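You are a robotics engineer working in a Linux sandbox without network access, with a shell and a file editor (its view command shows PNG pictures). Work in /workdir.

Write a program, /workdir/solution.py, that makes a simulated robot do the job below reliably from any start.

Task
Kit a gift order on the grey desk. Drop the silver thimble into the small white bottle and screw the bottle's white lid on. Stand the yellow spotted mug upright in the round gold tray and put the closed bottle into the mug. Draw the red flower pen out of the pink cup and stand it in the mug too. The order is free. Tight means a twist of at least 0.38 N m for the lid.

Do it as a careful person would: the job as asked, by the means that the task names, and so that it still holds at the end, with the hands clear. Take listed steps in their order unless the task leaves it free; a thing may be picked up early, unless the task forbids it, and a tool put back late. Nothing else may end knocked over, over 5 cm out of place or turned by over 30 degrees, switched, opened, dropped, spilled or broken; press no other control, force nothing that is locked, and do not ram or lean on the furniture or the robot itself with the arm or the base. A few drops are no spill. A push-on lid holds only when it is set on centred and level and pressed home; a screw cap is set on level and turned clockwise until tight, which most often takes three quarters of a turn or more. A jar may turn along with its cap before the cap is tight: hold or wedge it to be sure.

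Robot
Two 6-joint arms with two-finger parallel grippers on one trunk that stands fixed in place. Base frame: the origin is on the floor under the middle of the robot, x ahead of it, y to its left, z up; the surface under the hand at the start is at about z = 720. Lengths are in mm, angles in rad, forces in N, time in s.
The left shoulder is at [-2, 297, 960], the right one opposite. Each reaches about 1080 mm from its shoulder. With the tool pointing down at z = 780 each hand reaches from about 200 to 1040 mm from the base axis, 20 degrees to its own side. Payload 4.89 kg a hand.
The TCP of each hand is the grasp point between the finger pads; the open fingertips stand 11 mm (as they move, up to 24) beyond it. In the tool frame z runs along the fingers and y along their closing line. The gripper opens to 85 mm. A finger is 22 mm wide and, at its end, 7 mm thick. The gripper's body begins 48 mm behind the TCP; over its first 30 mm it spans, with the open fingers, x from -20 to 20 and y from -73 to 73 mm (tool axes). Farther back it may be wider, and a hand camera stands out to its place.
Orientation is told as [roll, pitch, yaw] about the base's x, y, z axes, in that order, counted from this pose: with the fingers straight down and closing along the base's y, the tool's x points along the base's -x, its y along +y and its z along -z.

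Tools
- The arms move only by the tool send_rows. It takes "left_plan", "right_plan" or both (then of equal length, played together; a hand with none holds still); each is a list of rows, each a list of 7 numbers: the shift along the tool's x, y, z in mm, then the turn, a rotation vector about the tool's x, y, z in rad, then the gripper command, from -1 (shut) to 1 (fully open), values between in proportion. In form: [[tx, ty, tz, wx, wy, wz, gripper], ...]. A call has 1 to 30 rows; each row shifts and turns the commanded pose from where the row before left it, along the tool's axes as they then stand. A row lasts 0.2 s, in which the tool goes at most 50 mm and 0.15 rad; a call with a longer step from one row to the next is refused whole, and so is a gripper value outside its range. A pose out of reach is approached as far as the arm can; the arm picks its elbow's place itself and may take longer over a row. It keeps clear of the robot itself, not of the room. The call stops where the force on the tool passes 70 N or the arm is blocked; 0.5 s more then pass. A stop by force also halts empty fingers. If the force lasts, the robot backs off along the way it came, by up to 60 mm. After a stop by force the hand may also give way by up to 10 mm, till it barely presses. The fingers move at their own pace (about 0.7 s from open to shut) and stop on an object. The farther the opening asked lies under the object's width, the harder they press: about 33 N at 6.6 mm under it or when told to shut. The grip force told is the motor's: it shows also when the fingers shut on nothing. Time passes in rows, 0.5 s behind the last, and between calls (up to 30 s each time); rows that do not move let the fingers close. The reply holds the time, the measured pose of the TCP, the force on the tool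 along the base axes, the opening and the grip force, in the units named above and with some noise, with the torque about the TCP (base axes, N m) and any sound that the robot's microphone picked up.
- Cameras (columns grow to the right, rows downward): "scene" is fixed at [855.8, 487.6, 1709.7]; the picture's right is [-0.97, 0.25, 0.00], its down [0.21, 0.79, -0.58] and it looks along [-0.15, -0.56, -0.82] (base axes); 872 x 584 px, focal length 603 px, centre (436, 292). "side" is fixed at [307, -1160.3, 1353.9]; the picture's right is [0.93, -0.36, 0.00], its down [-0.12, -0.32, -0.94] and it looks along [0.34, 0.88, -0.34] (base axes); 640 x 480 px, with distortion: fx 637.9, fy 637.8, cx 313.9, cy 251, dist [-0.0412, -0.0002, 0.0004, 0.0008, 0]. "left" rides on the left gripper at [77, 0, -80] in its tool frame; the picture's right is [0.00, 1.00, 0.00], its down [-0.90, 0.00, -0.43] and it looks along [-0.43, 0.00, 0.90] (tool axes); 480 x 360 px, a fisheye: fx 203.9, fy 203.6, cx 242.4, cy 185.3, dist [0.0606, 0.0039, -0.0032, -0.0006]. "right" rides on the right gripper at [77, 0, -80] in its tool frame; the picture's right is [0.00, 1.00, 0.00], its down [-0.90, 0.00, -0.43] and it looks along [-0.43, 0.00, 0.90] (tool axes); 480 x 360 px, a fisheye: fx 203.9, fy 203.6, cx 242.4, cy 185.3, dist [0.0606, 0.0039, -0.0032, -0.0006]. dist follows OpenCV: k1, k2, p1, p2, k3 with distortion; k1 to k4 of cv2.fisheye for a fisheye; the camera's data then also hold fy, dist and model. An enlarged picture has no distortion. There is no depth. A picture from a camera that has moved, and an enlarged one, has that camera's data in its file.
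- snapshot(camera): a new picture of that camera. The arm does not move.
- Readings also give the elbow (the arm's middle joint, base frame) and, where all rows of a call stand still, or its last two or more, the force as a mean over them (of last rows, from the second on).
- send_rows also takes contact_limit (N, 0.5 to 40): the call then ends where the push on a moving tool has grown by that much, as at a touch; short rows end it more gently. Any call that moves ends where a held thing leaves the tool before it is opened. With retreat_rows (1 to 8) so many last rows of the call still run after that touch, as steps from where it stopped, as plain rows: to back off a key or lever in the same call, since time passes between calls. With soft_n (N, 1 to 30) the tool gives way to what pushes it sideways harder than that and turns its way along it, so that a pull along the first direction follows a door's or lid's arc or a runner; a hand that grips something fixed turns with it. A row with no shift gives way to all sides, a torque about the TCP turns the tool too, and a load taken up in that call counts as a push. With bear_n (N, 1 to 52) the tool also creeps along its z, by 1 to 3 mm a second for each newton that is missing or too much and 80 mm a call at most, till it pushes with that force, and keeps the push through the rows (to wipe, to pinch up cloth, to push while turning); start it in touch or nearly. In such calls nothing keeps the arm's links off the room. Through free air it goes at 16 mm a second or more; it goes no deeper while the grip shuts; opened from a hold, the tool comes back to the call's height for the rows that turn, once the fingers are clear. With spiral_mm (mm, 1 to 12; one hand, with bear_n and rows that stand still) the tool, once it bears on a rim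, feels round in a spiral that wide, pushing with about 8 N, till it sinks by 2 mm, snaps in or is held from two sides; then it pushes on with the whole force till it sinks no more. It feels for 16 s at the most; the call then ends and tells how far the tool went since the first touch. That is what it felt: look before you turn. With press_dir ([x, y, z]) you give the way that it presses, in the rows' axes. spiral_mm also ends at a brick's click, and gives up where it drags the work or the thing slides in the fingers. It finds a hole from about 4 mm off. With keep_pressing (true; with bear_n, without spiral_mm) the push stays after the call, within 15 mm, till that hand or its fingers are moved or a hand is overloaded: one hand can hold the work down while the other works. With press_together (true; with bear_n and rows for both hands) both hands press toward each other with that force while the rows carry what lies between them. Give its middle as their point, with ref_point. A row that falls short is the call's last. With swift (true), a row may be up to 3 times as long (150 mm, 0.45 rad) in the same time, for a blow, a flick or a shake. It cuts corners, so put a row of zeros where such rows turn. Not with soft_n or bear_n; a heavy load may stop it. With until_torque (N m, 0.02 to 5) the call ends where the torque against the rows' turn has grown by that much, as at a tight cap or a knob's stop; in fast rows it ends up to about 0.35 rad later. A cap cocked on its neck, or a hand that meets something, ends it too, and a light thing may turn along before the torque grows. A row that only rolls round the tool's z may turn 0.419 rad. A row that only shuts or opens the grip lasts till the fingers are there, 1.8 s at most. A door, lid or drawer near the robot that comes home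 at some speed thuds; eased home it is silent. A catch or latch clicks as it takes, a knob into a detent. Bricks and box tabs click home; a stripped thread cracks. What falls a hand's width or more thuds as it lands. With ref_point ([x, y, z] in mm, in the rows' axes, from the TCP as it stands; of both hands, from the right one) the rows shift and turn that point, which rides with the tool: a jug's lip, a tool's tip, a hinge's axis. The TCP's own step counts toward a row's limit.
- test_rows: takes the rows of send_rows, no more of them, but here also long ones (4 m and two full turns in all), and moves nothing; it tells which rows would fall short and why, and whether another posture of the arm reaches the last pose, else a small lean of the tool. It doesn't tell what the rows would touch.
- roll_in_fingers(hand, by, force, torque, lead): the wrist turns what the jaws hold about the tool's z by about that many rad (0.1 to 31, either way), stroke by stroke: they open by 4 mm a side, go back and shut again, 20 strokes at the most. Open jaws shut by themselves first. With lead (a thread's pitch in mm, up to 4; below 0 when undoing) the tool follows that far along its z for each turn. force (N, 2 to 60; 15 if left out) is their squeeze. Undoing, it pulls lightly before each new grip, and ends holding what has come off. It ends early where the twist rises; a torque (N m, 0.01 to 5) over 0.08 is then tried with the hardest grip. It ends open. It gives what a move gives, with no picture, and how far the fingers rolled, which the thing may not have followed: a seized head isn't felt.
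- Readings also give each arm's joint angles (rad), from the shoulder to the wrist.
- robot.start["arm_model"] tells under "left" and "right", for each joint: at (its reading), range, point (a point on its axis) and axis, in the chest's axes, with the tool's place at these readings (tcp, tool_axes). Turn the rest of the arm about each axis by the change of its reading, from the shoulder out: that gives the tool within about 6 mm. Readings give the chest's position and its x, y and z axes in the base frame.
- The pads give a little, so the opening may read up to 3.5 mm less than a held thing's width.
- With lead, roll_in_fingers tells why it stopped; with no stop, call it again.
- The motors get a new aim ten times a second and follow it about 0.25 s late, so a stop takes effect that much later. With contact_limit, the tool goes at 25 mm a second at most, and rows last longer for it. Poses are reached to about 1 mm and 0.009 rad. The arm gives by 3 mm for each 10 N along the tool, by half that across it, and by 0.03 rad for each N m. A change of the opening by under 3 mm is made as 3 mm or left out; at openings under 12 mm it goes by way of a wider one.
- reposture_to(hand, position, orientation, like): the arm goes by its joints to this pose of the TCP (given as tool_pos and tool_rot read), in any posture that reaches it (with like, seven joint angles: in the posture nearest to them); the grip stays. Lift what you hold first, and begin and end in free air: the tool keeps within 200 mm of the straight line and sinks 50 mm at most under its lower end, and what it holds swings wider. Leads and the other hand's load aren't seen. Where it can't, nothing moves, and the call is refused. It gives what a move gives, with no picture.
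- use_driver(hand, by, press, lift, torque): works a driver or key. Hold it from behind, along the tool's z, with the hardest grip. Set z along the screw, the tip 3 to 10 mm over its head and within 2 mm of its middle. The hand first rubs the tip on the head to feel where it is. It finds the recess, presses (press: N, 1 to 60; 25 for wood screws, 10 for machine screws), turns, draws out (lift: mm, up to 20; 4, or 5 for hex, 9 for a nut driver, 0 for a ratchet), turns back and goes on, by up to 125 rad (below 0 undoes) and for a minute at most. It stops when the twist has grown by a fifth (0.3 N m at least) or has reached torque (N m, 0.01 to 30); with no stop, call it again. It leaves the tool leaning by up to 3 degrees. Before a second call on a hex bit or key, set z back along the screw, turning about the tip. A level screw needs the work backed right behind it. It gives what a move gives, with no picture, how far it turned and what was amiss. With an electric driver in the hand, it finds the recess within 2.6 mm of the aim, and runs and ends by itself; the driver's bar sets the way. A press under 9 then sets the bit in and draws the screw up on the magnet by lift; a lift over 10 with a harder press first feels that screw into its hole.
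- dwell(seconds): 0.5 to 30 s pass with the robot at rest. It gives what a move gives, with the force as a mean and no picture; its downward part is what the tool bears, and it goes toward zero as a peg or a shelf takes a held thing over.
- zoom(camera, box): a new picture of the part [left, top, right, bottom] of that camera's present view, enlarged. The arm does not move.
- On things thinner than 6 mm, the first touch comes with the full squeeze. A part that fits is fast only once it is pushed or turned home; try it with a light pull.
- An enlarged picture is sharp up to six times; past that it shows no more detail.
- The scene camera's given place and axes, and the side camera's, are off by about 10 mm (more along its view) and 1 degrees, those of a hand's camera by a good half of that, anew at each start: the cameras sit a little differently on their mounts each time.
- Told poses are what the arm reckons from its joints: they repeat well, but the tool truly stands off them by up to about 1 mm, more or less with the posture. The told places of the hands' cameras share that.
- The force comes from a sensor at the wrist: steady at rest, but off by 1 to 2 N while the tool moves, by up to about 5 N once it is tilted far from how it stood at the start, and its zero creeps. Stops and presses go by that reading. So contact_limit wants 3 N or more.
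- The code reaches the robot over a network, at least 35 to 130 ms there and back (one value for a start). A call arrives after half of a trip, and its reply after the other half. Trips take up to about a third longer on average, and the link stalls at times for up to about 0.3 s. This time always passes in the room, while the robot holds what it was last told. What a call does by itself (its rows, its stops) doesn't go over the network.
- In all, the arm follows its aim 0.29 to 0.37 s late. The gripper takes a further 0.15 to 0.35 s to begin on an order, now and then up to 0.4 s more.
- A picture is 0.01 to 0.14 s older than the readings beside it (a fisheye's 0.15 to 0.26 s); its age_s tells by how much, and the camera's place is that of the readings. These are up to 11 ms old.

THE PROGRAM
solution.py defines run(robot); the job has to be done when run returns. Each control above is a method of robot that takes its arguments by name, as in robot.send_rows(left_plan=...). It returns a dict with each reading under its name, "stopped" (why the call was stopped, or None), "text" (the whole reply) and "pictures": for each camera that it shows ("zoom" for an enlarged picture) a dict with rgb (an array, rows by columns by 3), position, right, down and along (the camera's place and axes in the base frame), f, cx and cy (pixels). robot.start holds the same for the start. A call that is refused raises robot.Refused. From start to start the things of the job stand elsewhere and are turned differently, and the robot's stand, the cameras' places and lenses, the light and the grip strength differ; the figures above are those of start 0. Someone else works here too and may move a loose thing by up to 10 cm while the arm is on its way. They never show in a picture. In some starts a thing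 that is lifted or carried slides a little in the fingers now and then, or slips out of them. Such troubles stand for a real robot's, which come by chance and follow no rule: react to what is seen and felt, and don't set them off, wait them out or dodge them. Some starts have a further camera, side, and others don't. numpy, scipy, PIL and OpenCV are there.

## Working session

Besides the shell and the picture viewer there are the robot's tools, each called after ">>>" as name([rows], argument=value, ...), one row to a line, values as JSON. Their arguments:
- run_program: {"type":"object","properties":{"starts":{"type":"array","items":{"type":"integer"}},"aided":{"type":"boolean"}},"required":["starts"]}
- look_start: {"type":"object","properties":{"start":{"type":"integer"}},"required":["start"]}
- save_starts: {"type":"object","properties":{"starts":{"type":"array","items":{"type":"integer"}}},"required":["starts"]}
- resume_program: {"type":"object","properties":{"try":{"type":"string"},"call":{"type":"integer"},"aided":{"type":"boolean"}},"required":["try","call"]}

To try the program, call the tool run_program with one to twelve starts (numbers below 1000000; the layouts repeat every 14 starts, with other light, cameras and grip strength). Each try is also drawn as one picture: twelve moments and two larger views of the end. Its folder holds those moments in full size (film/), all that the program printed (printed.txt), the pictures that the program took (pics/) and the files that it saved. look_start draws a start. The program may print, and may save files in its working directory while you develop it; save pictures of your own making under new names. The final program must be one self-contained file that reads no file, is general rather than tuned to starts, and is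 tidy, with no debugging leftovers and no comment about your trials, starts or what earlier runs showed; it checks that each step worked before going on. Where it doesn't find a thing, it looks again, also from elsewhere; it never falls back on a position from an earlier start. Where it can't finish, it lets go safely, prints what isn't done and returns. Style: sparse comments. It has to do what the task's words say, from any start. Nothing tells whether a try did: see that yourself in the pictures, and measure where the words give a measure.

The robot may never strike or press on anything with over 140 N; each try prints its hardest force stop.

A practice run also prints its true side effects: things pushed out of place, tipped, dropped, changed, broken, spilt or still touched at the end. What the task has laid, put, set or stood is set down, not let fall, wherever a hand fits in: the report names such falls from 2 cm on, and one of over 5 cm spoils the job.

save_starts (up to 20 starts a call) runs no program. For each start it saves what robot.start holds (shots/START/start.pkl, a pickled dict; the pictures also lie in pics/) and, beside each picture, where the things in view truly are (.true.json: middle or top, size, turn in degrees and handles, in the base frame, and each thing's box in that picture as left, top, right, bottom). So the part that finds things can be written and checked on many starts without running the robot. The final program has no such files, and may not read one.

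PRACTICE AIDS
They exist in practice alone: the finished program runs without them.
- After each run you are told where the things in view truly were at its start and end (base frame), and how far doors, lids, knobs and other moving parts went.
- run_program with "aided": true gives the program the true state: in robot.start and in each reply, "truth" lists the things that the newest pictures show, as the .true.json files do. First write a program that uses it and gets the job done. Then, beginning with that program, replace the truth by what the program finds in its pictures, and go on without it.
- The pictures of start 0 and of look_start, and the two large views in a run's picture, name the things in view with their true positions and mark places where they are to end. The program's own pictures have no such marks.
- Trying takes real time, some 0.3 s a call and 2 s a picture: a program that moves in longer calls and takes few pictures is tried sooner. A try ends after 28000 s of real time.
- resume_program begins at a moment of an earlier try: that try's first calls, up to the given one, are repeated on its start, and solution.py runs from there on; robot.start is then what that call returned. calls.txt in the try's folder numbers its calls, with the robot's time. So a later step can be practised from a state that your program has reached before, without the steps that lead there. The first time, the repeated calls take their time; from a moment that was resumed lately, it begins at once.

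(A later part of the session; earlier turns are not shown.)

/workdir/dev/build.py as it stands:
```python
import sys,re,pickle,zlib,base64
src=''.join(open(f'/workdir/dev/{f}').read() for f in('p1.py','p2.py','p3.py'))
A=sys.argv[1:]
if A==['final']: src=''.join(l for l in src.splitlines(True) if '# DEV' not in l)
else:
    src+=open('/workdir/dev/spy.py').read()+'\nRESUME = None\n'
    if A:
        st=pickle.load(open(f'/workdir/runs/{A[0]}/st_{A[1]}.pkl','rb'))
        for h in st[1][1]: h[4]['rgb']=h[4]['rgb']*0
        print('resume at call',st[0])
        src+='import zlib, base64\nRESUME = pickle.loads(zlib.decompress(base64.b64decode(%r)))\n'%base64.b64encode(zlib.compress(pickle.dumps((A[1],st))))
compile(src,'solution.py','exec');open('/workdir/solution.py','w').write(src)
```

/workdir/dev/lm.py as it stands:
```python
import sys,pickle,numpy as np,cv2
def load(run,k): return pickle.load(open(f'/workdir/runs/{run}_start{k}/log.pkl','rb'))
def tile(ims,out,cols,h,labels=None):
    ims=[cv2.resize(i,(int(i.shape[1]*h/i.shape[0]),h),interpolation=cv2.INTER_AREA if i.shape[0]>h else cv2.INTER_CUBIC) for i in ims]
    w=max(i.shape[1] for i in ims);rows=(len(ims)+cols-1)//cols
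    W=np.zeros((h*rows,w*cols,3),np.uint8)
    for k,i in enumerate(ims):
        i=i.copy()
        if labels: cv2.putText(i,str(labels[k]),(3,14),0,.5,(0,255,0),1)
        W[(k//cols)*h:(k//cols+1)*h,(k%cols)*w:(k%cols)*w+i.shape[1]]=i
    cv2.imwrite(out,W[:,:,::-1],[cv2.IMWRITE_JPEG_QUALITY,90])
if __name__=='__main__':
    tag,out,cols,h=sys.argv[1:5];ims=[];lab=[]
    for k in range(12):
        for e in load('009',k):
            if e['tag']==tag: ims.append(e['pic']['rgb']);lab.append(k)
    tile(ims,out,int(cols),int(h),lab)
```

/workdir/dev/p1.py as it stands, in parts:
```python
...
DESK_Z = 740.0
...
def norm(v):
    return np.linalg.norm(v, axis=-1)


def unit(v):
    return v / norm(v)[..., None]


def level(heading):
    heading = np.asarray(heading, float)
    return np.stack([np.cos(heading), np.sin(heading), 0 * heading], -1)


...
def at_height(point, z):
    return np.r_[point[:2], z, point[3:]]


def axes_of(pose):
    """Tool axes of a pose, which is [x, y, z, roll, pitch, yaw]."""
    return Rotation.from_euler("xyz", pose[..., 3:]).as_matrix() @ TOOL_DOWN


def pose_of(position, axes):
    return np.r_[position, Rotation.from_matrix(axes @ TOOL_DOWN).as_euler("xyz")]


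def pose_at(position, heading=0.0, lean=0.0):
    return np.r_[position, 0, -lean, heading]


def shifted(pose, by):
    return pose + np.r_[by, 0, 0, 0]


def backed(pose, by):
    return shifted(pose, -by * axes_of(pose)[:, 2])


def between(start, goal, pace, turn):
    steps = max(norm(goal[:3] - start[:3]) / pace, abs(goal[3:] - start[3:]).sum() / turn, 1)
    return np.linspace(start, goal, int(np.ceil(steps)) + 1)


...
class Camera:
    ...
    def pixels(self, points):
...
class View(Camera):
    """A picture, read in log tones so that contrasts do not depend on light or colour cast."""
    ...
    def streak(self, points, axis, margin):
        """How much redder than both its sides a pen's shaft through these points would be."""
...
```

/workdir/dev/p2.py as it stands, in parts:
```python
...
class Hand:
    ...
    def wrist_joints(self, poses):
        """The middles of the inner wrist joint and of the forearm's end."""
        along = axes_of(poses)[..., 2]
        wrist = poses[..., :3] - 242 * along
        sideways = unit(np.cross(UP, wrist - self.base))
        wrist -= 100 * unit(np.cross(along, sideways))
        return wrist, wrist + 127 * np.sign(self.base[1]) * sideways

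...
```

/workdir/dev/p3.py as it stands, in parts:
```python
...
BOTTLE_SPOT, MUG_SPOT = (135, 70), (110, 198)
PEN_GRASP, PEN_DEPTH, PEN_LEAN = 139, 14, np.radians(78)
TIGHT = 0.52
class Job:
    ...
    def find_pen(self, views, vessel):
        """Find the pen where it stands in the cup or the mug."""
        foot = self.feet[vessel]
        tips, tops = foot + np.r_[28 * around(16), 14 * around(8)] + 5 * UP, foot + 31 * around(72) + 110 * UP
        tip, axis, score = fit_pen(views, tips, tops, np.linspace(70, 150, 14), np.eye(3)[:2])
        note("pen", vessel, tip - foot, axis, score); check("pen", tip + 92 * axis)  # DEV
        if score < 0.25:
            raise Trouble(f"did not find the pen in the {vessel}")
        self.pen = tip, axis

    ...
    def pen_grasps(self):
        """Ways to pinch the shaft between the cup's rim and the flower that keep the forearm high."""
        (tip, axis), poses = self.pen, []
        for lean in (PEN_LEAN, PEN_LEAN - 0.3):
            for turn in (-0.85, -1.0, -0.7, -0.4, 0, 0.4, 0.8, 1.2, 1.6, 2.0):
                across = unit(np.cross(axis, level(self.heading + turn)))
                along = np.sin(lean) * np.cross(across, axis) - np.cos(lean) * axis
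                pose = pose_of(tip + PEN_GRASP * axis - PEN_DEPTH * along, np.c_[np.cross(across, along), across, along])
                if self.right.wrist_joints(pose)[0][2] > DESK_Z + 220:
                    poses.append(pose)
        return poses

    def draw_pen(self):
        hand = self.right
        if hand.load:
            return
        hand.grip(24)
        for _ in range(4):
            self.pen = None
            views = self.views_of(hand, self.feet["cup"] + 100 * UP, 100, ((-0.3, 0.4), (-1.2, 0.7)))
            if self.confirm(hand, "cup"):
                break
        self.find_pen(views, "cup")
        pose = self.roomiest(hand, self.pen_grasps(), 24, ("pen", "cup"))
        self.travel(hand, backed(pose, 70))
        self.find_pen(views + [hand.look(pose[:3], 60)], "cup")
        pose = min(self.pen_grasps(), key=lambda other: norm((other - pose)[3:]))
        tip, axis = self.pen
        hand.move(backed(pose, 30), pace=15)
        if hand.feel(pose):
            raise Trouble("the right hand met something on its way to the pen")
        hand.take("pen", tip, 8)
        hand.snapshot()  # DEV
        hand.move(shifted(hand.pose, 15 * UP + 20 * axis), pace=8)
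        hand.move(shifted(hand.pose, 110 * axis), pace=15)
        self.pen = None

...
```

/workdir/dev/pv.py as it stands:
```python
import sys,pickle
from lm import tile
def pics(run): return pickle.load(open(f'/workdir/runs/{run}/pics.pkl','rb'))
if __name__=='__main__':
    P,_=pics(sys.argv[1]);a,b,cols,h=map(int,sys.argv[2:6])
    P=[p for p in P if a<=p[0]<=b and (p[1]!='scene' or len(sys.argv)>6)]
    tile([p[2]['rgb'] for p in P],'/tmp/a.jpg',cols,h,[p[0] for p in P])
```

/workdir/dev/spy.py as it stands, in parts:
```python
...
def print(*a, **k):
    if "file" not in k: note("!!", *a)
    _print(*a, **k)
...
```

View /tmp/a.jpg

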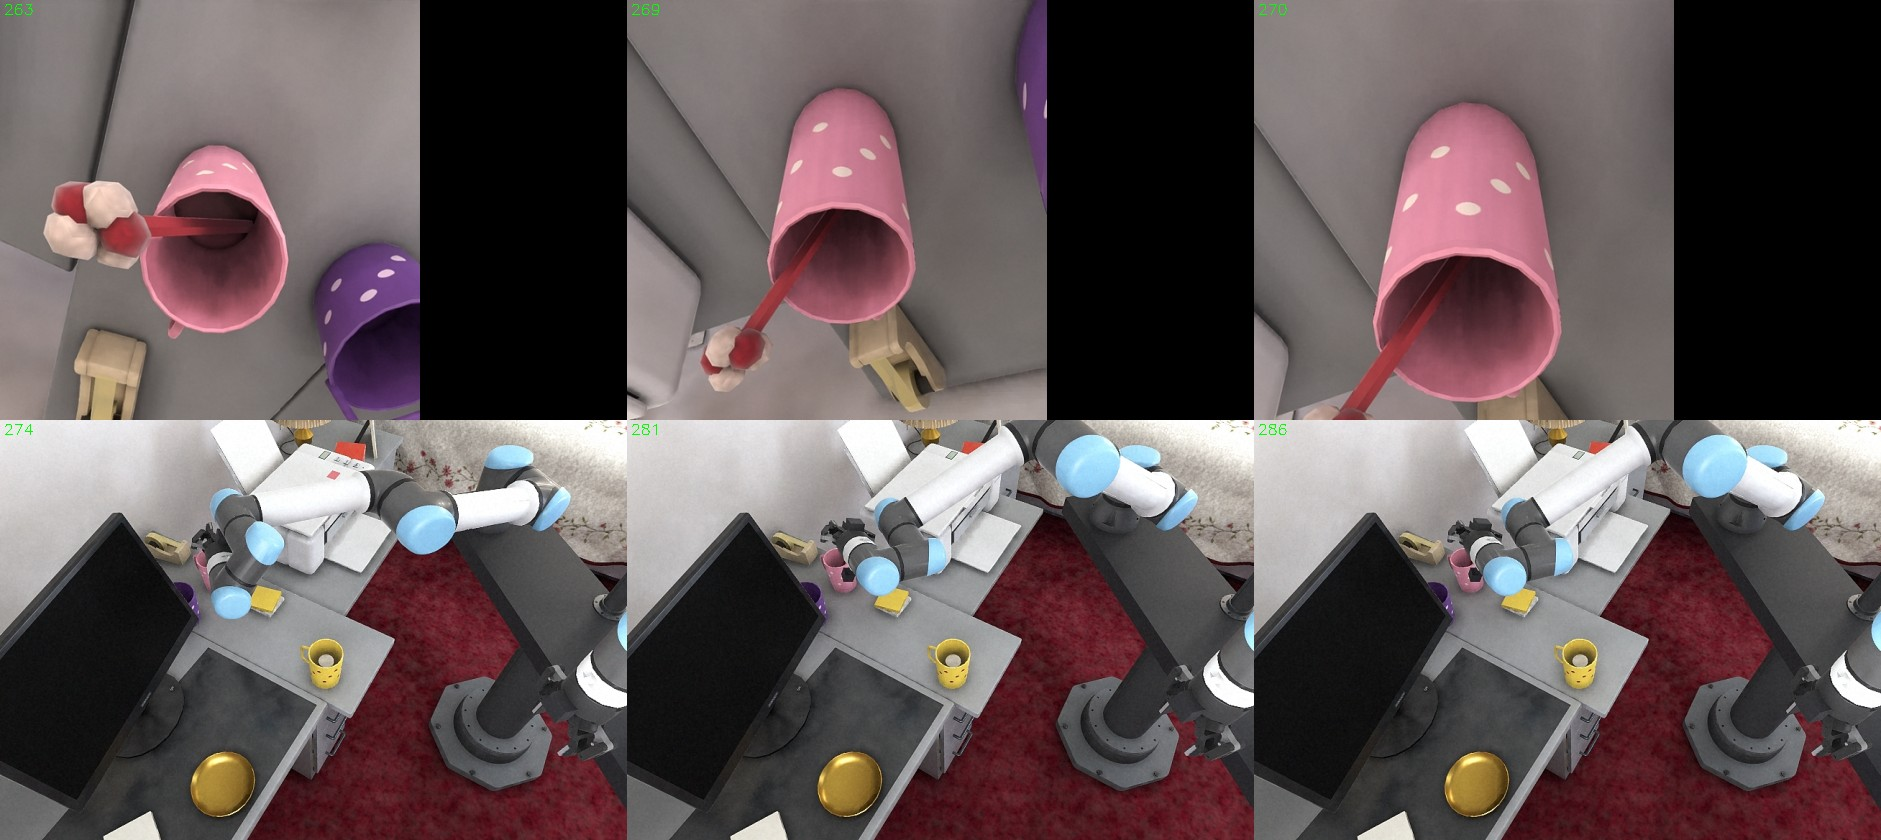

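```bash
cd /workdir/dev; cat > t9.py <<'E'
import pickle,time
exec(open('p1.py').read())
from lm import tile
np.set_printoptions(precision=2,suppress=True,linewidth=200)
pics,(d,H)=pickle.load(open('../runs/013_start0/pics.pkl','rb'))
P={c:p for c,n,p,T in pics}
cup=np.array([926.2,-416.5,740]);ims=[]
L=[(cup+[22.6,16.5,5],unit(np.array([-.41,-.25,.88]))),(cup+[8,-25.2,5],unit(np.array([-.32,.08,.94])))]
for c in(263,269):
    v=View(P[c],H[1][0])
    t=np.clip(v.tones['red']*170+20,0,255).astype(np.uint8);t=np.dstack([t]*3)
    for (tip,axis),col in zip(L,((0,255,0),(255,0,0))):
        print(c,v.streak(tip+np.arange(10,160,10)[:,None]*axis,axis,2.5))
        for s in range(0,200,10):
            u,w=v.pixels(tip+s*axis);cv2.circle(t,(int(u),int(w)),2,col,-1)
    ims+=[t]
tile(ims,'/tmp/a.jpg',2,600)
E
python3 t9.py
```

```text
263 [0.05 0.03 0.1  0.13 0.19 0.2  0.25 0.34 0.41 0.47 0.48 0.53 0.49 0.58 0.15]
263 [0.26 0.31 0.33 0.38 0.38 0.37 0.38 0.49 0.52 0.53 0.51 0.49 0.54 0.55 0.59]
269 [-0.   -0.01 -0.   -0.    0.    0.13  0.31  0.4   0.45  0.39  0.46  0.48  0.59  0.75  0.73]
269 [-0.17  0.33  0.3   0.28  0.32  0.36  0.37  0.38  0.41  0.47  0.46  0.57  0.75  0.74  0.72]
```

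View /tmp/a.jpg

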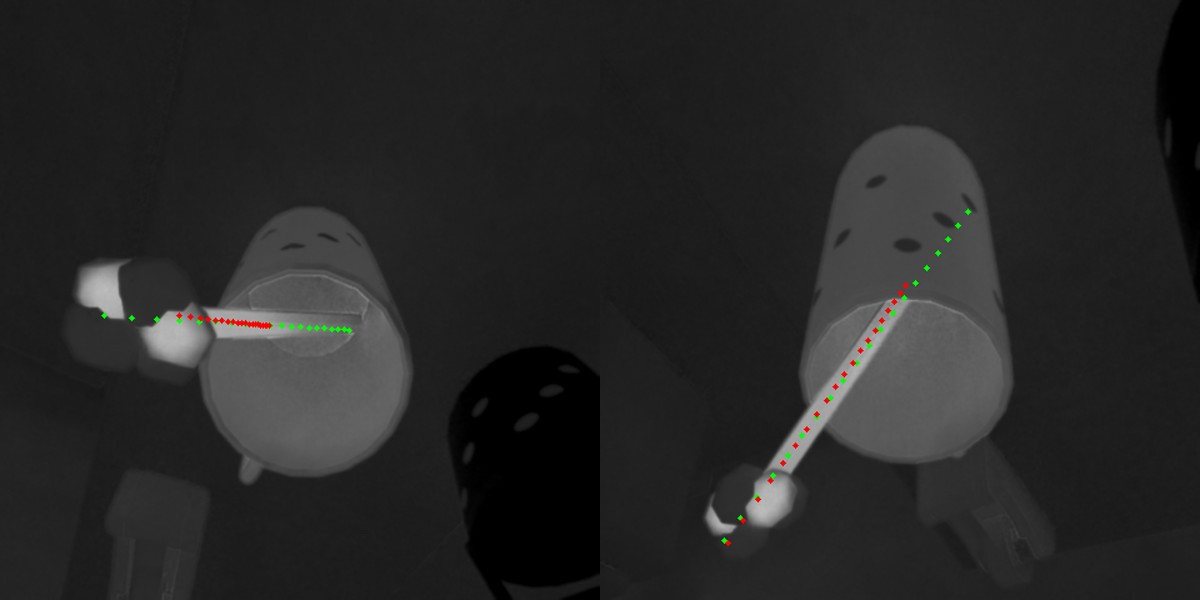

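```bash
cd /workdir/dev; cat > ik.py <<'E'
import pickle
exec(open('p1.py').read())
np.set_printoptions(precision=2,suppress=True,linewidth=200)
ST=pickle.load(open('/workdir/shots/0/start.pkl','rb'));AM=ST['arm_model'];CH=np.array([0,0,960.])
def fk(side,q):
    m=AM[side];R=np.eye(3);t=np.zeros(3);pts=[]
    for i in range(7):
        p=np.array(m['point'][i]);pts.append(R@p+t+CH)
        if i==2: continue
        Q=Rotation.from_rotvec(np.array(m['axis'][i])*(q[i]-m['at'][i])).as_matrix()
        t=t+R@(p-Q@p);R=R@Q
    return R@np.array(m['tcp'])+t+CH,R@np.array(m['tool_axes']).T,pts
def ik(side,pose,q):
    A=axes_of(pose)
    def f(x):
        p,R,_=fk(side,x);return np.r_[p-pose[:3],200*Rotation.from_matrix(A.T@R).as_rotvec(),1e-3*(x-q)]
    r=least_squares(f,q);return r.x,norm(r.fun[:6])
def track(side,poses,q=None):
    q=np.array(AM[side]['at']) if q is None else q;lo,hi=np.array(AM[side]['range']).T
    for a,b in zip(poses,poses[1:]):
        Q=[];e=0
        for p in between(a,b,40,0.14):
            q,r=ik(side,p,q);Q.append(q);e=max(e,r)
        Q=np.array(Q);m=np.minimum(Q-lo,hi-Q).min(0)
        print('  ',b,'q',np.delete(q,2),'margin',np.delete(m,2),'err %.1f'%e,'w1',fk(side,q)[2][5].round(0))
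    return q
E
cat > t10.py <<'E'
from ik import *
for cup in(np.array([926,-417,740.]),):
  tip=cup+[22.6,16.5,5];axis=unit(np.array([-.41,-.25,.88]))
  for lean,turn in((78,-0.85),(78,-1.0),(72,-0.85),(72,-1.0),(72,-0.7)):
    lean=np.radians(lean);across=unit(np.cross(axis,level(-np.pi/4+turn)));along=np.sin(lean)*np.cross(across,axis)-np.cos(lean)*axis
    pose=pose_of(tip+139*axis-14*along,np.c_[np.cross(across,along),across,along]);print(np.degrees(lean),turn,along)
    up=shifted(pose,130*axis);ins=pose_at([705,-48,1014],0,lean)
    track('right',[pose_at([576,-319,1092]),pose_at([915,-390,997],-1.2,0.7),at_height(backed(pose,70),997),backed(pose,70),pose,up,at_height(up,1014),ins,at_height(ins,884)])
E
python3 t10.py
```

```text
78.0 -0.85 [ 0.13 -0.89 -0.43]
   [ 915.  -390.   997.     0.    -0.7   -1.2] q [0.05 0.87 0.9  2.03 2.23 1.16] margin [2.89 1.08 0.86 2.53 0.74 1.89] err 0.0 w1 [ 762. -250. 1157.]
   [ 880.51 -360.1   997.      0.76   -0.94   -2.29] q [0.18 0.95 0.88 1.77 2.7  2.1 ] margin [2.79 1.01 0.85 2.65 0.27 0.95] err 0.0 w1 [ 750. -161. 1106.]
   [ 880.51 -360.1   903.      0.76   -0.94   -2.29] q [0.18 1.04 0.95 1.94 2.7  2.1 ] margin [2.79 0.91 0.85 2.83 0.27 0.95] err 0.0 w1 [ 750. -161. 1012.]
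   [ 889.88 -422.65  873.01    0.76   -0.94   -2.29] q [0.1  1.08 1.01 2.19 2.7  1.92] margin [2.79 0.88 0.92 2.57 0.27 0.95] err 0.0 w1 [ 758. -216.  966.]
   [ 836.71 -455.07  987.13    0.76   -0.94   -2.29] q [0.06 0.81 1.24 2.23 2.69 1.84] margin [2.87 0.88 0.98 2.54 0.27 1.13] err 0.0 w1 [ 706. -245. 1073.]
   [ 836.71 -455.07 1014.      0.76   -0.94   -2.29] q [0.06 0.78 1.22 2.18 2.69 1.84] margin [2.9  1.15 1.18 2.54 0.28 1.21] err 0.0 w1 [ 706. -245. 1100.]
   [ 705.    -48.   1014.      0.     -1.36    0.  ] q [0.49 0.71 1.79 3.83 2.05 0.11] margin [2.47 1.17 1.07 0.93 0.28 1.21] err 0.0 w1 [448. -59. 967.]
   [705.   -48.   884.     0.    -1.36   0.  ] q [0.49 0.98 1.74 4.06 2.05 0.11] margin [2.47 0.97 1.07 0.71 0.91 2.94] err 0.0 w1 [448. -59. 837.]
78.0 -1.0 [ 0.   -0.88 -0.48]
   [ 915.  -390.   997.     0.    -0.7   -1.2] q [0.05 0.87 0.9  2.03 2.23 1.16] margin [2.89 1.08 0.86 2.53 0.74 1.89] err 0.0 w1 [ 762. -250. 1157.]
   [ 891.37 -361.63  997.      0.65   -0.92   -2.33] q [0.16 1.08 0.54 1.35 2.62 2.32] margin [2.81 0.87 0.5  2.5  0.35 0.74] err 0.0 w1 [ 795. -165. 1141.]
   [ 891.37 -361.63  907.62    0.65   -0.92   -2.33] q [0.16 1.13 0.67 1.53 2.62 2.32] margin [2.81 0.82 0.5  2.5  0.35 0.74] err 0.0 w1 [ 795. -165. 1052.]
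   [ 891.69 -422.91  873.78    0.65   -0.92   -2.33] q [0.09 1.11 0.83 1.79 2.63 2.18] margin [2.81 0.82 0.63 2.68 0.34 0.74] err 0.0 w1 [ 792. -220. 1006.]
   [ 838.52 -455.33  987.9     0.65   -0.92   -2.33] q [0.05 0.84 1.07 1.82 2.63 2.11] margin [2.88 0.84 0.79 2.94 0.33 0.88] err 0.0 w1 [ 738. -249. 1114.]
   [ 838.52 -455.33 1014.      0.65   -0.92   -2.33] q [0.05 0.82 1.04 1.77 2.63 2.11] margin [2.91 1.12 1.   2.92 0.33 0.95] err 0.0 w1 [ 738. -249. 1140.]
   [ 705.    -48.   1014.      0.     -1.36    0.  ] q [0.49 0.71 1.79 3.83 2.05 0.11] margin [2.47 1.14 1.   0.93 0.32 0.95] err 0.0 w1 [448. -59. 967.]
   [705.   -48.   884.     0.    -1.36   0.  ] q [0.49 0.98 1.74 4.06 2.05 0.11] margin [2.47 0.97 1.07 0.71 0.91 2.94] err 0.0 w1 [448. -59. 837.]
72.0 -0.85 [ 0.17 -0.84 -0.51]
   [ 915.  -390.   997.     0.    -0.7   -1.2] q [0.05 0.87 0.9  2.03 2.23 1.16] margin [2.89 1.08 0.86 2.53 0.74 1.89] err 0.0 w1 [ 762. -250. 1157.]
   [ 877.15 -364.42  997.      0.67   -0.86   -2.18] q [0.16 0.89 0.97 1.94 2.6  1.98] margin [2.81 1.06 0.86 2.66 0.36 1.08] err 0.0 w1 [ 736. -176. 1113.]
   [ 877.15 -364.42  909.88    0.67   -0.86   -2.18] q [0.16 0.98 1.04 2.1  2.6  1.98] margin [2.81 0.97 0.94 2.67 0.36 1.08] err 0.0 w1 [ 736. -176. 1026.]
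   [ 889.32 -423.37  874.16    0.67   -0.86   -2.18] q [0.08 1.03 1.07 2.3  2.59 1.83] margin [2.81 0.92 1.   2.46 0.36 1.08] err 0.0 w1 [ 749. -228.  978.]
   [ 836.15 -455.79  988.27    0.67   -0.86   -2.18] q [0.05 0.77 1.28 2.3  2.59 1.76] margin [2.88 0.92 1.03 2.45 0.37 1.22] err 0.0 w1 [ 697. -256. 1086.]
   [ 836.15 -455.79 1014.      0.67   -0.86   -2.18] q [0.05 0.74 1.25 2.25 2.59 1.76] margin [2.92 1.19 1.22 2.46 0.38 1.29] err 0.0 w1 [ 697. -256. 1112.]
   [ 705.    -48.   1014.      0.     -1.26    0.  ] q [0.49 0.65 1.8  3.67 2.03 0.16] margin [2.48 1.21 1.06 1.09 0.38 1.29] err 0.0 w1 [444. -64. 995.]
   [705.   -48.   884.     0.    -1.26   0.  ] q [0.49 0.92 1.78 3.91 2.03 0.16] margin [2.48 1.04 1.06 0.85 0.93 2.89] err 0.0 w1 [444. -64. 865.]
72.0 -1.0 [ 0.05 -0.82 -0.56]
   [ 915.  -390.   997.     0.    -0.7   -1.2] q [0.05 0.87 0.9  2.03 2.23 1.16] margin [2.89 1.08 0.86 2.53 0.74 1.89] err 0.0 w1 [ 762. -250. 1157.]
   [ 887.71 -365.91  997.      0.58   -0.83   -2.23] q [0.14 0.99 0.7  1.57 2.54 2.18] margin [2.82 0.96 0.67 2.72 0.43 0.87] err 0.0 w1 [ 778. -181. 1146.]
   [ 887.71 -365.91  914.38    0.58   -0.83   -2.23] q [0.14 1.05 0.81 1.73 2.54 2.18] margin [2.82 0.91 0.67 2.72 0.43 0.87] err 0.0 w1 [ 778. -181. 1063.]
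   [ 891.08 -423.62  874.91    0.58   -0.83   -2.23] q [0.07 1.06 0.91 1.95 2.54 2.06] margin [2.82 0.89 0.77 2.82 0.42 0.87] err 0.0 w1 [ 780. -232. 1014.]
   [ 837.91 -456.04  989.02    0.58   -0.83   -2.23] q [0.04 0.8  1.13 1.95 2.54 2.  ] margin [2.89 0.89 0.88 2.8  0.42 0.99] err 0.0 w1 [ 726. -260. 1123.]
   [ 837.91 -456.04 1014.      0.58   -0.83   -2.23] q [0.04 0.78 1.1  1.9  2.54 2.  ] margin [2.93 1.16 1.06 2.81 0.42 1.06] err 0.0 w1 [ 726. -260. 1148.]
   [ 705.    -48.   1014.      0.     -1.26    0.  ] q [0.49 0.65 1.8  3.67 2.03 0.16] margin [2.48 1.18 1.06 1.09 0.42 1.06] err 0.0 w1 [444. -64. 995.]
   [705.   -48.   884.     0.    -1.26   0.  ] q [0.49 0.92 1.78 3.91 2.03 0.16] margin [2.48 1.04 1.06 0.85 0.93 2.89] err 0.0 w1 [444. -64. 865.]
72.0 -0.7 [ 0.29 -0.84 -0.45]
   [ 915.  -390.   997.     0.    -0.7   -1.2] q [0.05 0.87 0.9  2.03 2.23 1.16] margin [2.89 1.08 0.86 2.53 0.74 1.89] err 0.0 w1 [ 762. -250. 1157.]
   [ 867.02 -364.51  997.      0.77   -0.89   -2.13] q [0.17 0.85 1.16 2.33 2.64 1.72] margin [2.8  1.08 0.86 2.42 0.32 1.33] err 0.0 w1 [ 702. -177. 1075.]
   [ 867.02 -364.51  905.13    0.77   -0.89   -2.13] q [0.17 0.96 1.2  2.49 2.64 1.72] margin [2.8  0.99 1.13 2.28 0.32 1.33] err 0.0 w1 [ 702. -177.  983.]
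   [ 887.63 -423.39  873.37    0.77   -0.89   -2.13] q [0.09 1.04 1.17 2.67 2.61 1.57] margin [2.8  0.91 1.14 2.1  0.32 1.33] err 0.0 w1 [ 727. -228.  939.]
   [ 834.46 -455.81  987.48    0.77   -0.89   -2.13] q [0.05 0.77 1.38 2.67 2.59 1.51] margin [2.88 0.91 1.14 2.09 0.35 1.48] err 0.0 w1 [ 676. -256. 1048.]
   [ 834.46 -455.81 1014.      0.77   -0.89   -2.13] q [0.05 0.74 1.37 2.62 2.59 1.51] margin [2.92 1.18 1.33 2.1  0.37 1.55] err 0.0 w1 [ 676. -256. 1075.]
   [ 705.    -48.   1014.      0.     -1.26    0.  ] q [0.49 0.65 1.8  3.67 2.03 0.16] margin [2.48 1.22 1.06 1.09 0.37 1.55] err 0.0 w1 [444. -64. 995.]
   [705.   -48.   884.     0.    -1.26   0.  ] q [0.49 0.92 1.78 3.91 2.03 0.16] margin [2.48 1.04 1.06 0.85 0.93 2.89] err 0.0 w1 [444. -64. 865.]
```

```bash
cd /workdir/dev; python3 - <<'E'
s=open('p3.py').read()
s=s.replace('139, 14, np.radians(78)','139, 14, np.radians(75)')
s=s.replace('for turn in (-0.85, -1.0, -0.7, -0.4,','for turn in (-0.95, -1.1, -0.7, -0.4,')
s=s.replace('if self.right.wrist_joints(pose)[0][2] > DESK_Z + 220:','if along[2] < -0.42 and self.right.wrist_joints(pose)[0][2] > DESK_Z + 220:')
s=s.replace('((-0.3, 0.4), (-1.2, 0.7))','((0.6, 0.4), (-1.2, 0.7))')
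s=s.replace('np.linspace(70, 150, 14), np.eye(3)[:2])','np.linspace(50, 145, 20), np.eye(3)[:2])')
open('p3.py','w').write(s)
E
python3 build.py 013_start0 stand_pen
```

```text
resume at call 257
```

>>> resume_program(try="013_start0", call=257, aided=true)

```text
start 0: the program ran to its end; ended at 679 s after 205 calls; force stops 0; side effects: none; picture: runs/014_start0/film.png
truly, at the start (base frame, mm): thimble middle [581.0, -145.0, 751.0], turned -90.0 degrees; calcium bottle middle [673.0, -156.0, 775.0], turned 147.0 degrees; mug middle [931.0, -223.0, 795.0], turned -45.0 degrees; coin dish middle [988.0, 181.0, 752.0], turned 110.0 degrees; flower pen middle [909.0, -423.0, 830.0], turned -22.0 degrees; scanner lid middle [612.0, -601.0, 880.0], turned to -0.0 degrees (shut 0.0, open 65.0); printer ink door middle [491.0, -533.0, 813.0], turned to -0.0 degrees (shut 0.0, open 85.0); ink cartridge middle [523.0, -565.0, 804.0], turned -135.0 degrees; memo pad middle [802.0, -307.0, 758.0], turned -33.0 degrees; memo pad middle [799.0, -304.0, 746.0], turned -45.0 degrees; printer middle [583.0, -625.0, 854.0], turned -135.0 degrees
truly, at the end (base frame, mm): calcium bottle middle [990.0, 185.0, 785.0], turned 166.0 degrees; mug middle [1008.0, 173.0, 801.0], turned -31.0 degrees; coin dish middle [988.0, 181.0, 752.0], turned 110.0 degrees; flower pen middle [1019.0, 189.0, 838.0], turned 128.0 degrees; printer ink door middle [491.0, -533.0, 813.0], turned to -0.0 degrees (shut 0.0, open 85.0); memo pad middle [802.0, -307.0, 758.0], turned -33.0 degrees; scanner lid middle [612.0, -601.0, 880.0], turned to -0.0 degrees (shut 0.0, open 65.0); ink cartridge middle [523.0, -565.0, 804.0], turned -135.0 degrees; memo pad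 middle [799.0, -304.0, 746.0], turned -45.0 degrees; printer power key middle [409.0, -694.0, 872.0], slid to -0.0 (shut 0.0, open 2.0); printer copy key middle [434.0, -719.0, 872.0], slid to -0.0 (shut 0.0, open 2.0); printer middle [583.0, -625.0, 854.0], turned -135.0 degrees; printer scan key middle [459.0, -744.0, 872.0], slid to -0.0 (shut 0.0, open 2.0); pen cup middle [938.0, -429.0, 795.0], turned -46.0 degrees; small pail middle [1032.0, -311.0, 817.0], turned -75.0 degrees; monitor power key middle [1080.0, -81.0, 758.0], slid to -0.0 (shut 0.0, open 2.0)
truly, parts that move: scanner lid turns from 0 (shut) to 65 (open) degrees: -0 at the start, -0 to -0 on the way, -0 at the end; printer ink door turns from 0 (shut) to 85 (open) degrees: -0 at the start, -0 to -0 on the way, -0 at the end; top desk drawer slides from 0 (shut) to 336 (open) mm: 0 at the start, 0 to 0 on the way, 0 at the end; monitor power key slides from 0 (shut) to 2 (open) mm: -0 at the start, -0 to -0 on the way, -0 at the end; printer power key slides from 0 (shut) to 2 (open) mm: -0 at the start, -0 to -0 on the way, -0 at the end; printer copy key slides from 0 (shut) to 2 (open) mm: -0 at the start, -0 to -0 on the way, -0 at the end; printer scan key slides from 0 (shut) to 2 (open) mm: -0 at the start, -0 to -0 on the way, -0 at the end; keyboard tray slides from 0 (shut) to 250 (open) mm: 0 at the start, 0 to 0 on the way, 0 at the end
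serve_mug: the left hand missed the mug
serve_mug: did not find the mug
serve_mug: did not find the mug
Not done
```

```bash
cd /workdir; cut -c1-230 runs/014_start0/log.txt | grep -v "moved \(thimble\|lid\|calcium\)" | head -90; cd dev;  python3 pv.py 014_start0 258 400 6 300 scene
```

```text
257 t0 STEP stand_pen
270 t414 sight right cup [925.8 -416.5 740.0] (([0.37 -0.04 0.00] 0.93) ([0.45 0.06 0.00] 0.93))
270 t414    err cup [-0.48 0.11] tilt 0 z (740.00 850.00)
270 t414 pen cup [19.1 11.3 5.0] [-0.39 -0.20 0.90] 0.31
270 t414    err pen [0.6 -0.7 -2.2] tilt 29 z (737.00 922.00)
270 t414 room [87.3 98.8 109.7 113.67 94.73]
277 t425 pen cup [16.4 0.8 5.0] [-0.38 -0.14 0.92] 0.29
277 t425    err pen [-1.1 -5.2 -0.7] tilt 29 z (737.00 922.00)
280 t431 take pen 8.80 32.70
294 t457    moved flower pen (908.00 -426.00 830.00) (710.00 -51.00 961.00) 10
294 t457 gauge pen [-19.3 0.1 -3.9] [0.17 -0.00 0.98] 0.70
294 t457    err pen [-0.43 -0.24 -0.98] tilt 10 z (865.00 1058.00)
295 t457 sight left mug [697.7 -27.8 740.0] (([0.5 -1.6 0.0] 0.94))
295 t457    err mug [0.57 -0.79] tilt 0 z (740.00 850.00)
306 t471    moved flower pen (710.00 -51.00 962.00) (713.00 -53.00 968.00) 0
306 t471 gauge pen [0.40 -0.00 -1.00] [-0.00 0.00 1.00] 0.69
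306 t471    err pen [-0.4 -0.6 -2.8] tilt 0 z (872.00 1064.00)
307 t471 sight left mug [698.3 -29.5 740.0] (([-0.08 0.07 0.00] 0.97))
307 t471    err mug [0.49 -0.72] tilt 0 z (740.00 850.00)
312 t483 stop right stopped in row 2 (right hand): the force on the tool changed by as much as was asked; the commanded pose now lies on the row's line, as far along as the tool got [692.2 -53.0 888.1 0.05 -1.48 -0.05] 8.80
312 t483 pen down True [-0.3 1.4 1.2]
313 t483    moved flower pen (713.00 -53.00 968.00) (712.00 -53.00 840.00) 0
327 t503 sight right mug [698.2 -29.4 740.0] (([0.02 0.76 0.00] 0.92) ([-0.00 0.91 0.00] 0.92))
327 t503    err mug [0.51 0.04] tilt 0 z (740.00 850.00)
327 t503 handle 316.00
327 t503 pen mug [13.8 -24.7 5.0] [0.01 -0.03 1.00] 0.57
327 t503    err pen [-0.3 -0.4 -3.1] tilt 3 z (744.00 936.00)
332 t512 STEP serve_mug
336 t518 search tray (([988.1 179.8 742.0] 1.00) ([829.6 269.1 742.0] 0.21) ([965.9 193.0 742.0] 0.18))
337 t518 sight left tray [988.1 179.8 742.0] (([0.9 1.1 0.0] 0.76))
337 t518    err tray [1.01 -0.05] tilt 0 z (742.00 761.00)
338 t520 room [9.0 7.8 8.5 3.34 8.93 9.02 3.36 0.05 8.93 8.97]
343 t527 sight left mug [698.2 -28.7 740.0] (([0.38 -0.38 0.00] 0.97))
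343 t527    err mug [0.89 -0.35] tilt 0 z (740.00 850.00)
343 t527 room [8.9 7.4 8.1 2.82 8.86 9.01 3.21 -0.20 8.88 9.01]
343 t527 room [8.9 7.4 8.1 2.82 8.86 9.01 3.21 -0.20 8.88 9.01]
348 t535 take mug 3.60 29.90
349 t536 !! serve_mug: the left hand missed the mug
350 t536    moved mug (709.00 -40.00 795.00) (716.00 -38.00 795.00) 0
350 t536    moved flower pen (713.00 -56.00 840.00) (731.00 -22.00 835.00) 21
350 t536 scene ((calcium bottle (702.00 -26.00 779.00) 0) (mug (716.00 -38.00 795.00) 0) (flower pen (731.00 -22.00 835.00) 21) (lid (702.00 -26.00 811.00) 0))
351 t538 STEP serve_mug
357 t546 search tray (([987.8 179.4 742.0] 1.00) ([965.7 192.8 742.0] 0.19) ([828.7 268.5 742.0] 0.18))
358 t546 sight left tray [987.8 179.4 742.0] (([0.8 1.3 0.0] 0.76))
358 t546    err tray [0.65 -0.25] tilt 0 z (742.00 761.00)
359 t548 room [8.9 7.4 8.1 2.83 8.86 9.01 3.21 -0.19 8.88 9.01]
363 t553 sight left mug [698.6 -29.0 740.0] (([5.3 0.3 0.0] 0.96))
363 t553    err mug [0.53 -0.58] tilt 0 z (740.00 850.00)
363 t553 handle 8.00
363 t553 room [9.0 3.0 4.2 -0.89 9.13 8.30 0.66 -4.82 9.31 8.91]
363 t553 room [9.0 3.0 4.2 -0.89 9.13 8.30 0.66 -4.82 9.31 8.91]
367 t560 take mug 5.70 31.50
368 t560    moved mug (716.00 -38.00 795.00) (723.00 -37.00 795.00) 1
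368 t560 peek mug [-5.7 0.3 3.1] 0.71 [-5.6 0.2 3.2] 0.69
368 t560    err mug [-5.4 0.0] tilt 1 z (740.00 851.00)
375 t571    moved mug (723.00 -37.00 795.00) (871.00 205.00 822.00) 0
375 t571    moved flower pen (734.00 -20.00 832.00) (882.00 221.00 859.00) 26
375 t571 sight left tray [988.6 180.8 742.0] (([-1.0 1.4 0.0] 0.22))
375 t571 LOST tray
380 t578    moved mug (871.00 205.00 822.00) (858.00 142.00 949.00) 12
380 t578    moved flower pen (882.00 221.00 859.00) (872.00 159.00 985.00) 28
380 t578 search tray (([989.2 181.8 742.0] 0.47) ([898.8 115.3 742.0] 0.40) ([829.1 268.6 742.0] 0.21))
381 t578 sight left tray [989.2 181.8 742.0] (([-0.52 0.41 0.00] 0.49))
386 t584    moved mug (858.00 142.00 949.00) (844.00 41.00 948.00) 4
386 t584    moved flower pen (872.00 159.00 985.00) (857.00 54.00 985.00) 24
386 t584 search tray (([985.5 179.0 742.0] 0.89) ([899.9 -5.8 742.0] 0.42) ([989.4 200.1 742.0] 0.19))
387 t584 sight left tray [985.5 179.0 742.0] (([2.7 1.6 0.0] 0.89))
387 t584    err tray [0.15 -0.42] tilt 0 z (742.00 761.00)
392 t592    moved mug (844.00 41.00 948.00) (1008.00 173.00 826.00) 0
392 t592    moved flower pen (857.00 54.00 985.00) (1019.00 189.00 863.00) 25
392 t592 peek mug [-7.0 1.2 3.8] 0.39 [-4.4 3.3 1.4] 0.43
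392 t592    err mug [-5.4 -1.2] tilt 0 z (771.00 881.00)
393 t592 sight left tray [988.1 180.6 742.0] (([-1.6 0.0 0.0] 0.69))
393 t592    err tray [-1.5 -0.4] tilt 0 z (742.00 761.00)
394 t595 stop left stopped in row 9 (left hand): the force on the tool changed by as much as was asked; the commanded pose now lies on the row's line, as far along as the tool got [998.4 217.7 858.2 -0.05 -0.50 -0.23] 5.70
394 t595 down mug True [988.8 180.2 -2.9]
397 t599    moved mug (1008.00 173.00 826.00) (1008.00 173.00 801.00) 0
397 t599    moved flower pen (1019.00 189.00 863.00) (1019.00 189.00 838.00) 25
397 t599 sight left mug [988.8 180.2 749.0] (([1.3 2.9 0.0] 0.53) ([-28.0 10.7 0.0] 0.35))
397 t599 LOST mug
402 t605 search mug (([964.0 185.0 740.0] 0.35) ([964.0 185.0 740.0] 0.35) ([920.0 186.9 740.0] 0.28))
406 t610 search mug (([965.6 172.4 740.0] 0.39) ([971.7 171.4 740.0] 0.35) ([922.6 161.0 740.0] 0.31))
413 t618 search mug (([988.4 160.0 740.0] 0.31) ([970.5 169.3 740.0] 0.29) ([767.3 -195.8 740.0] 0.28))
417 t624 search mug (([921.0 186.0 740.0] 0.35) ([970.7 185.0 740.0] 0.33) ([970.7 185.0 740.0] 0.33))
421 t629 search mug (([791.8 -332.2 740.0] 0.21))
421 t629 !! serve_mug: did not find the mug
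422 t629 scene ((calcium bottle (990.00 185.00 785.00) 0) (mug (1008.00 173.00 801.00) 0) (flower pen (1019.00 189.00 838.00) 25) (lid (990.00 185.00 817.00) 0))
422 t629 STEP serve_mug
429 t639 search tray (([988.6 179.6 742.0] 0.79) ([1093.5 183.0 742.0] 0.40) ([1093.8 172.6 742.0] 0.35))
430 t639 sight left tray [988.6 179.6 742.0] (([-0.49 0.46 0.00] 0.79))
```

View /tmp/a.jpg

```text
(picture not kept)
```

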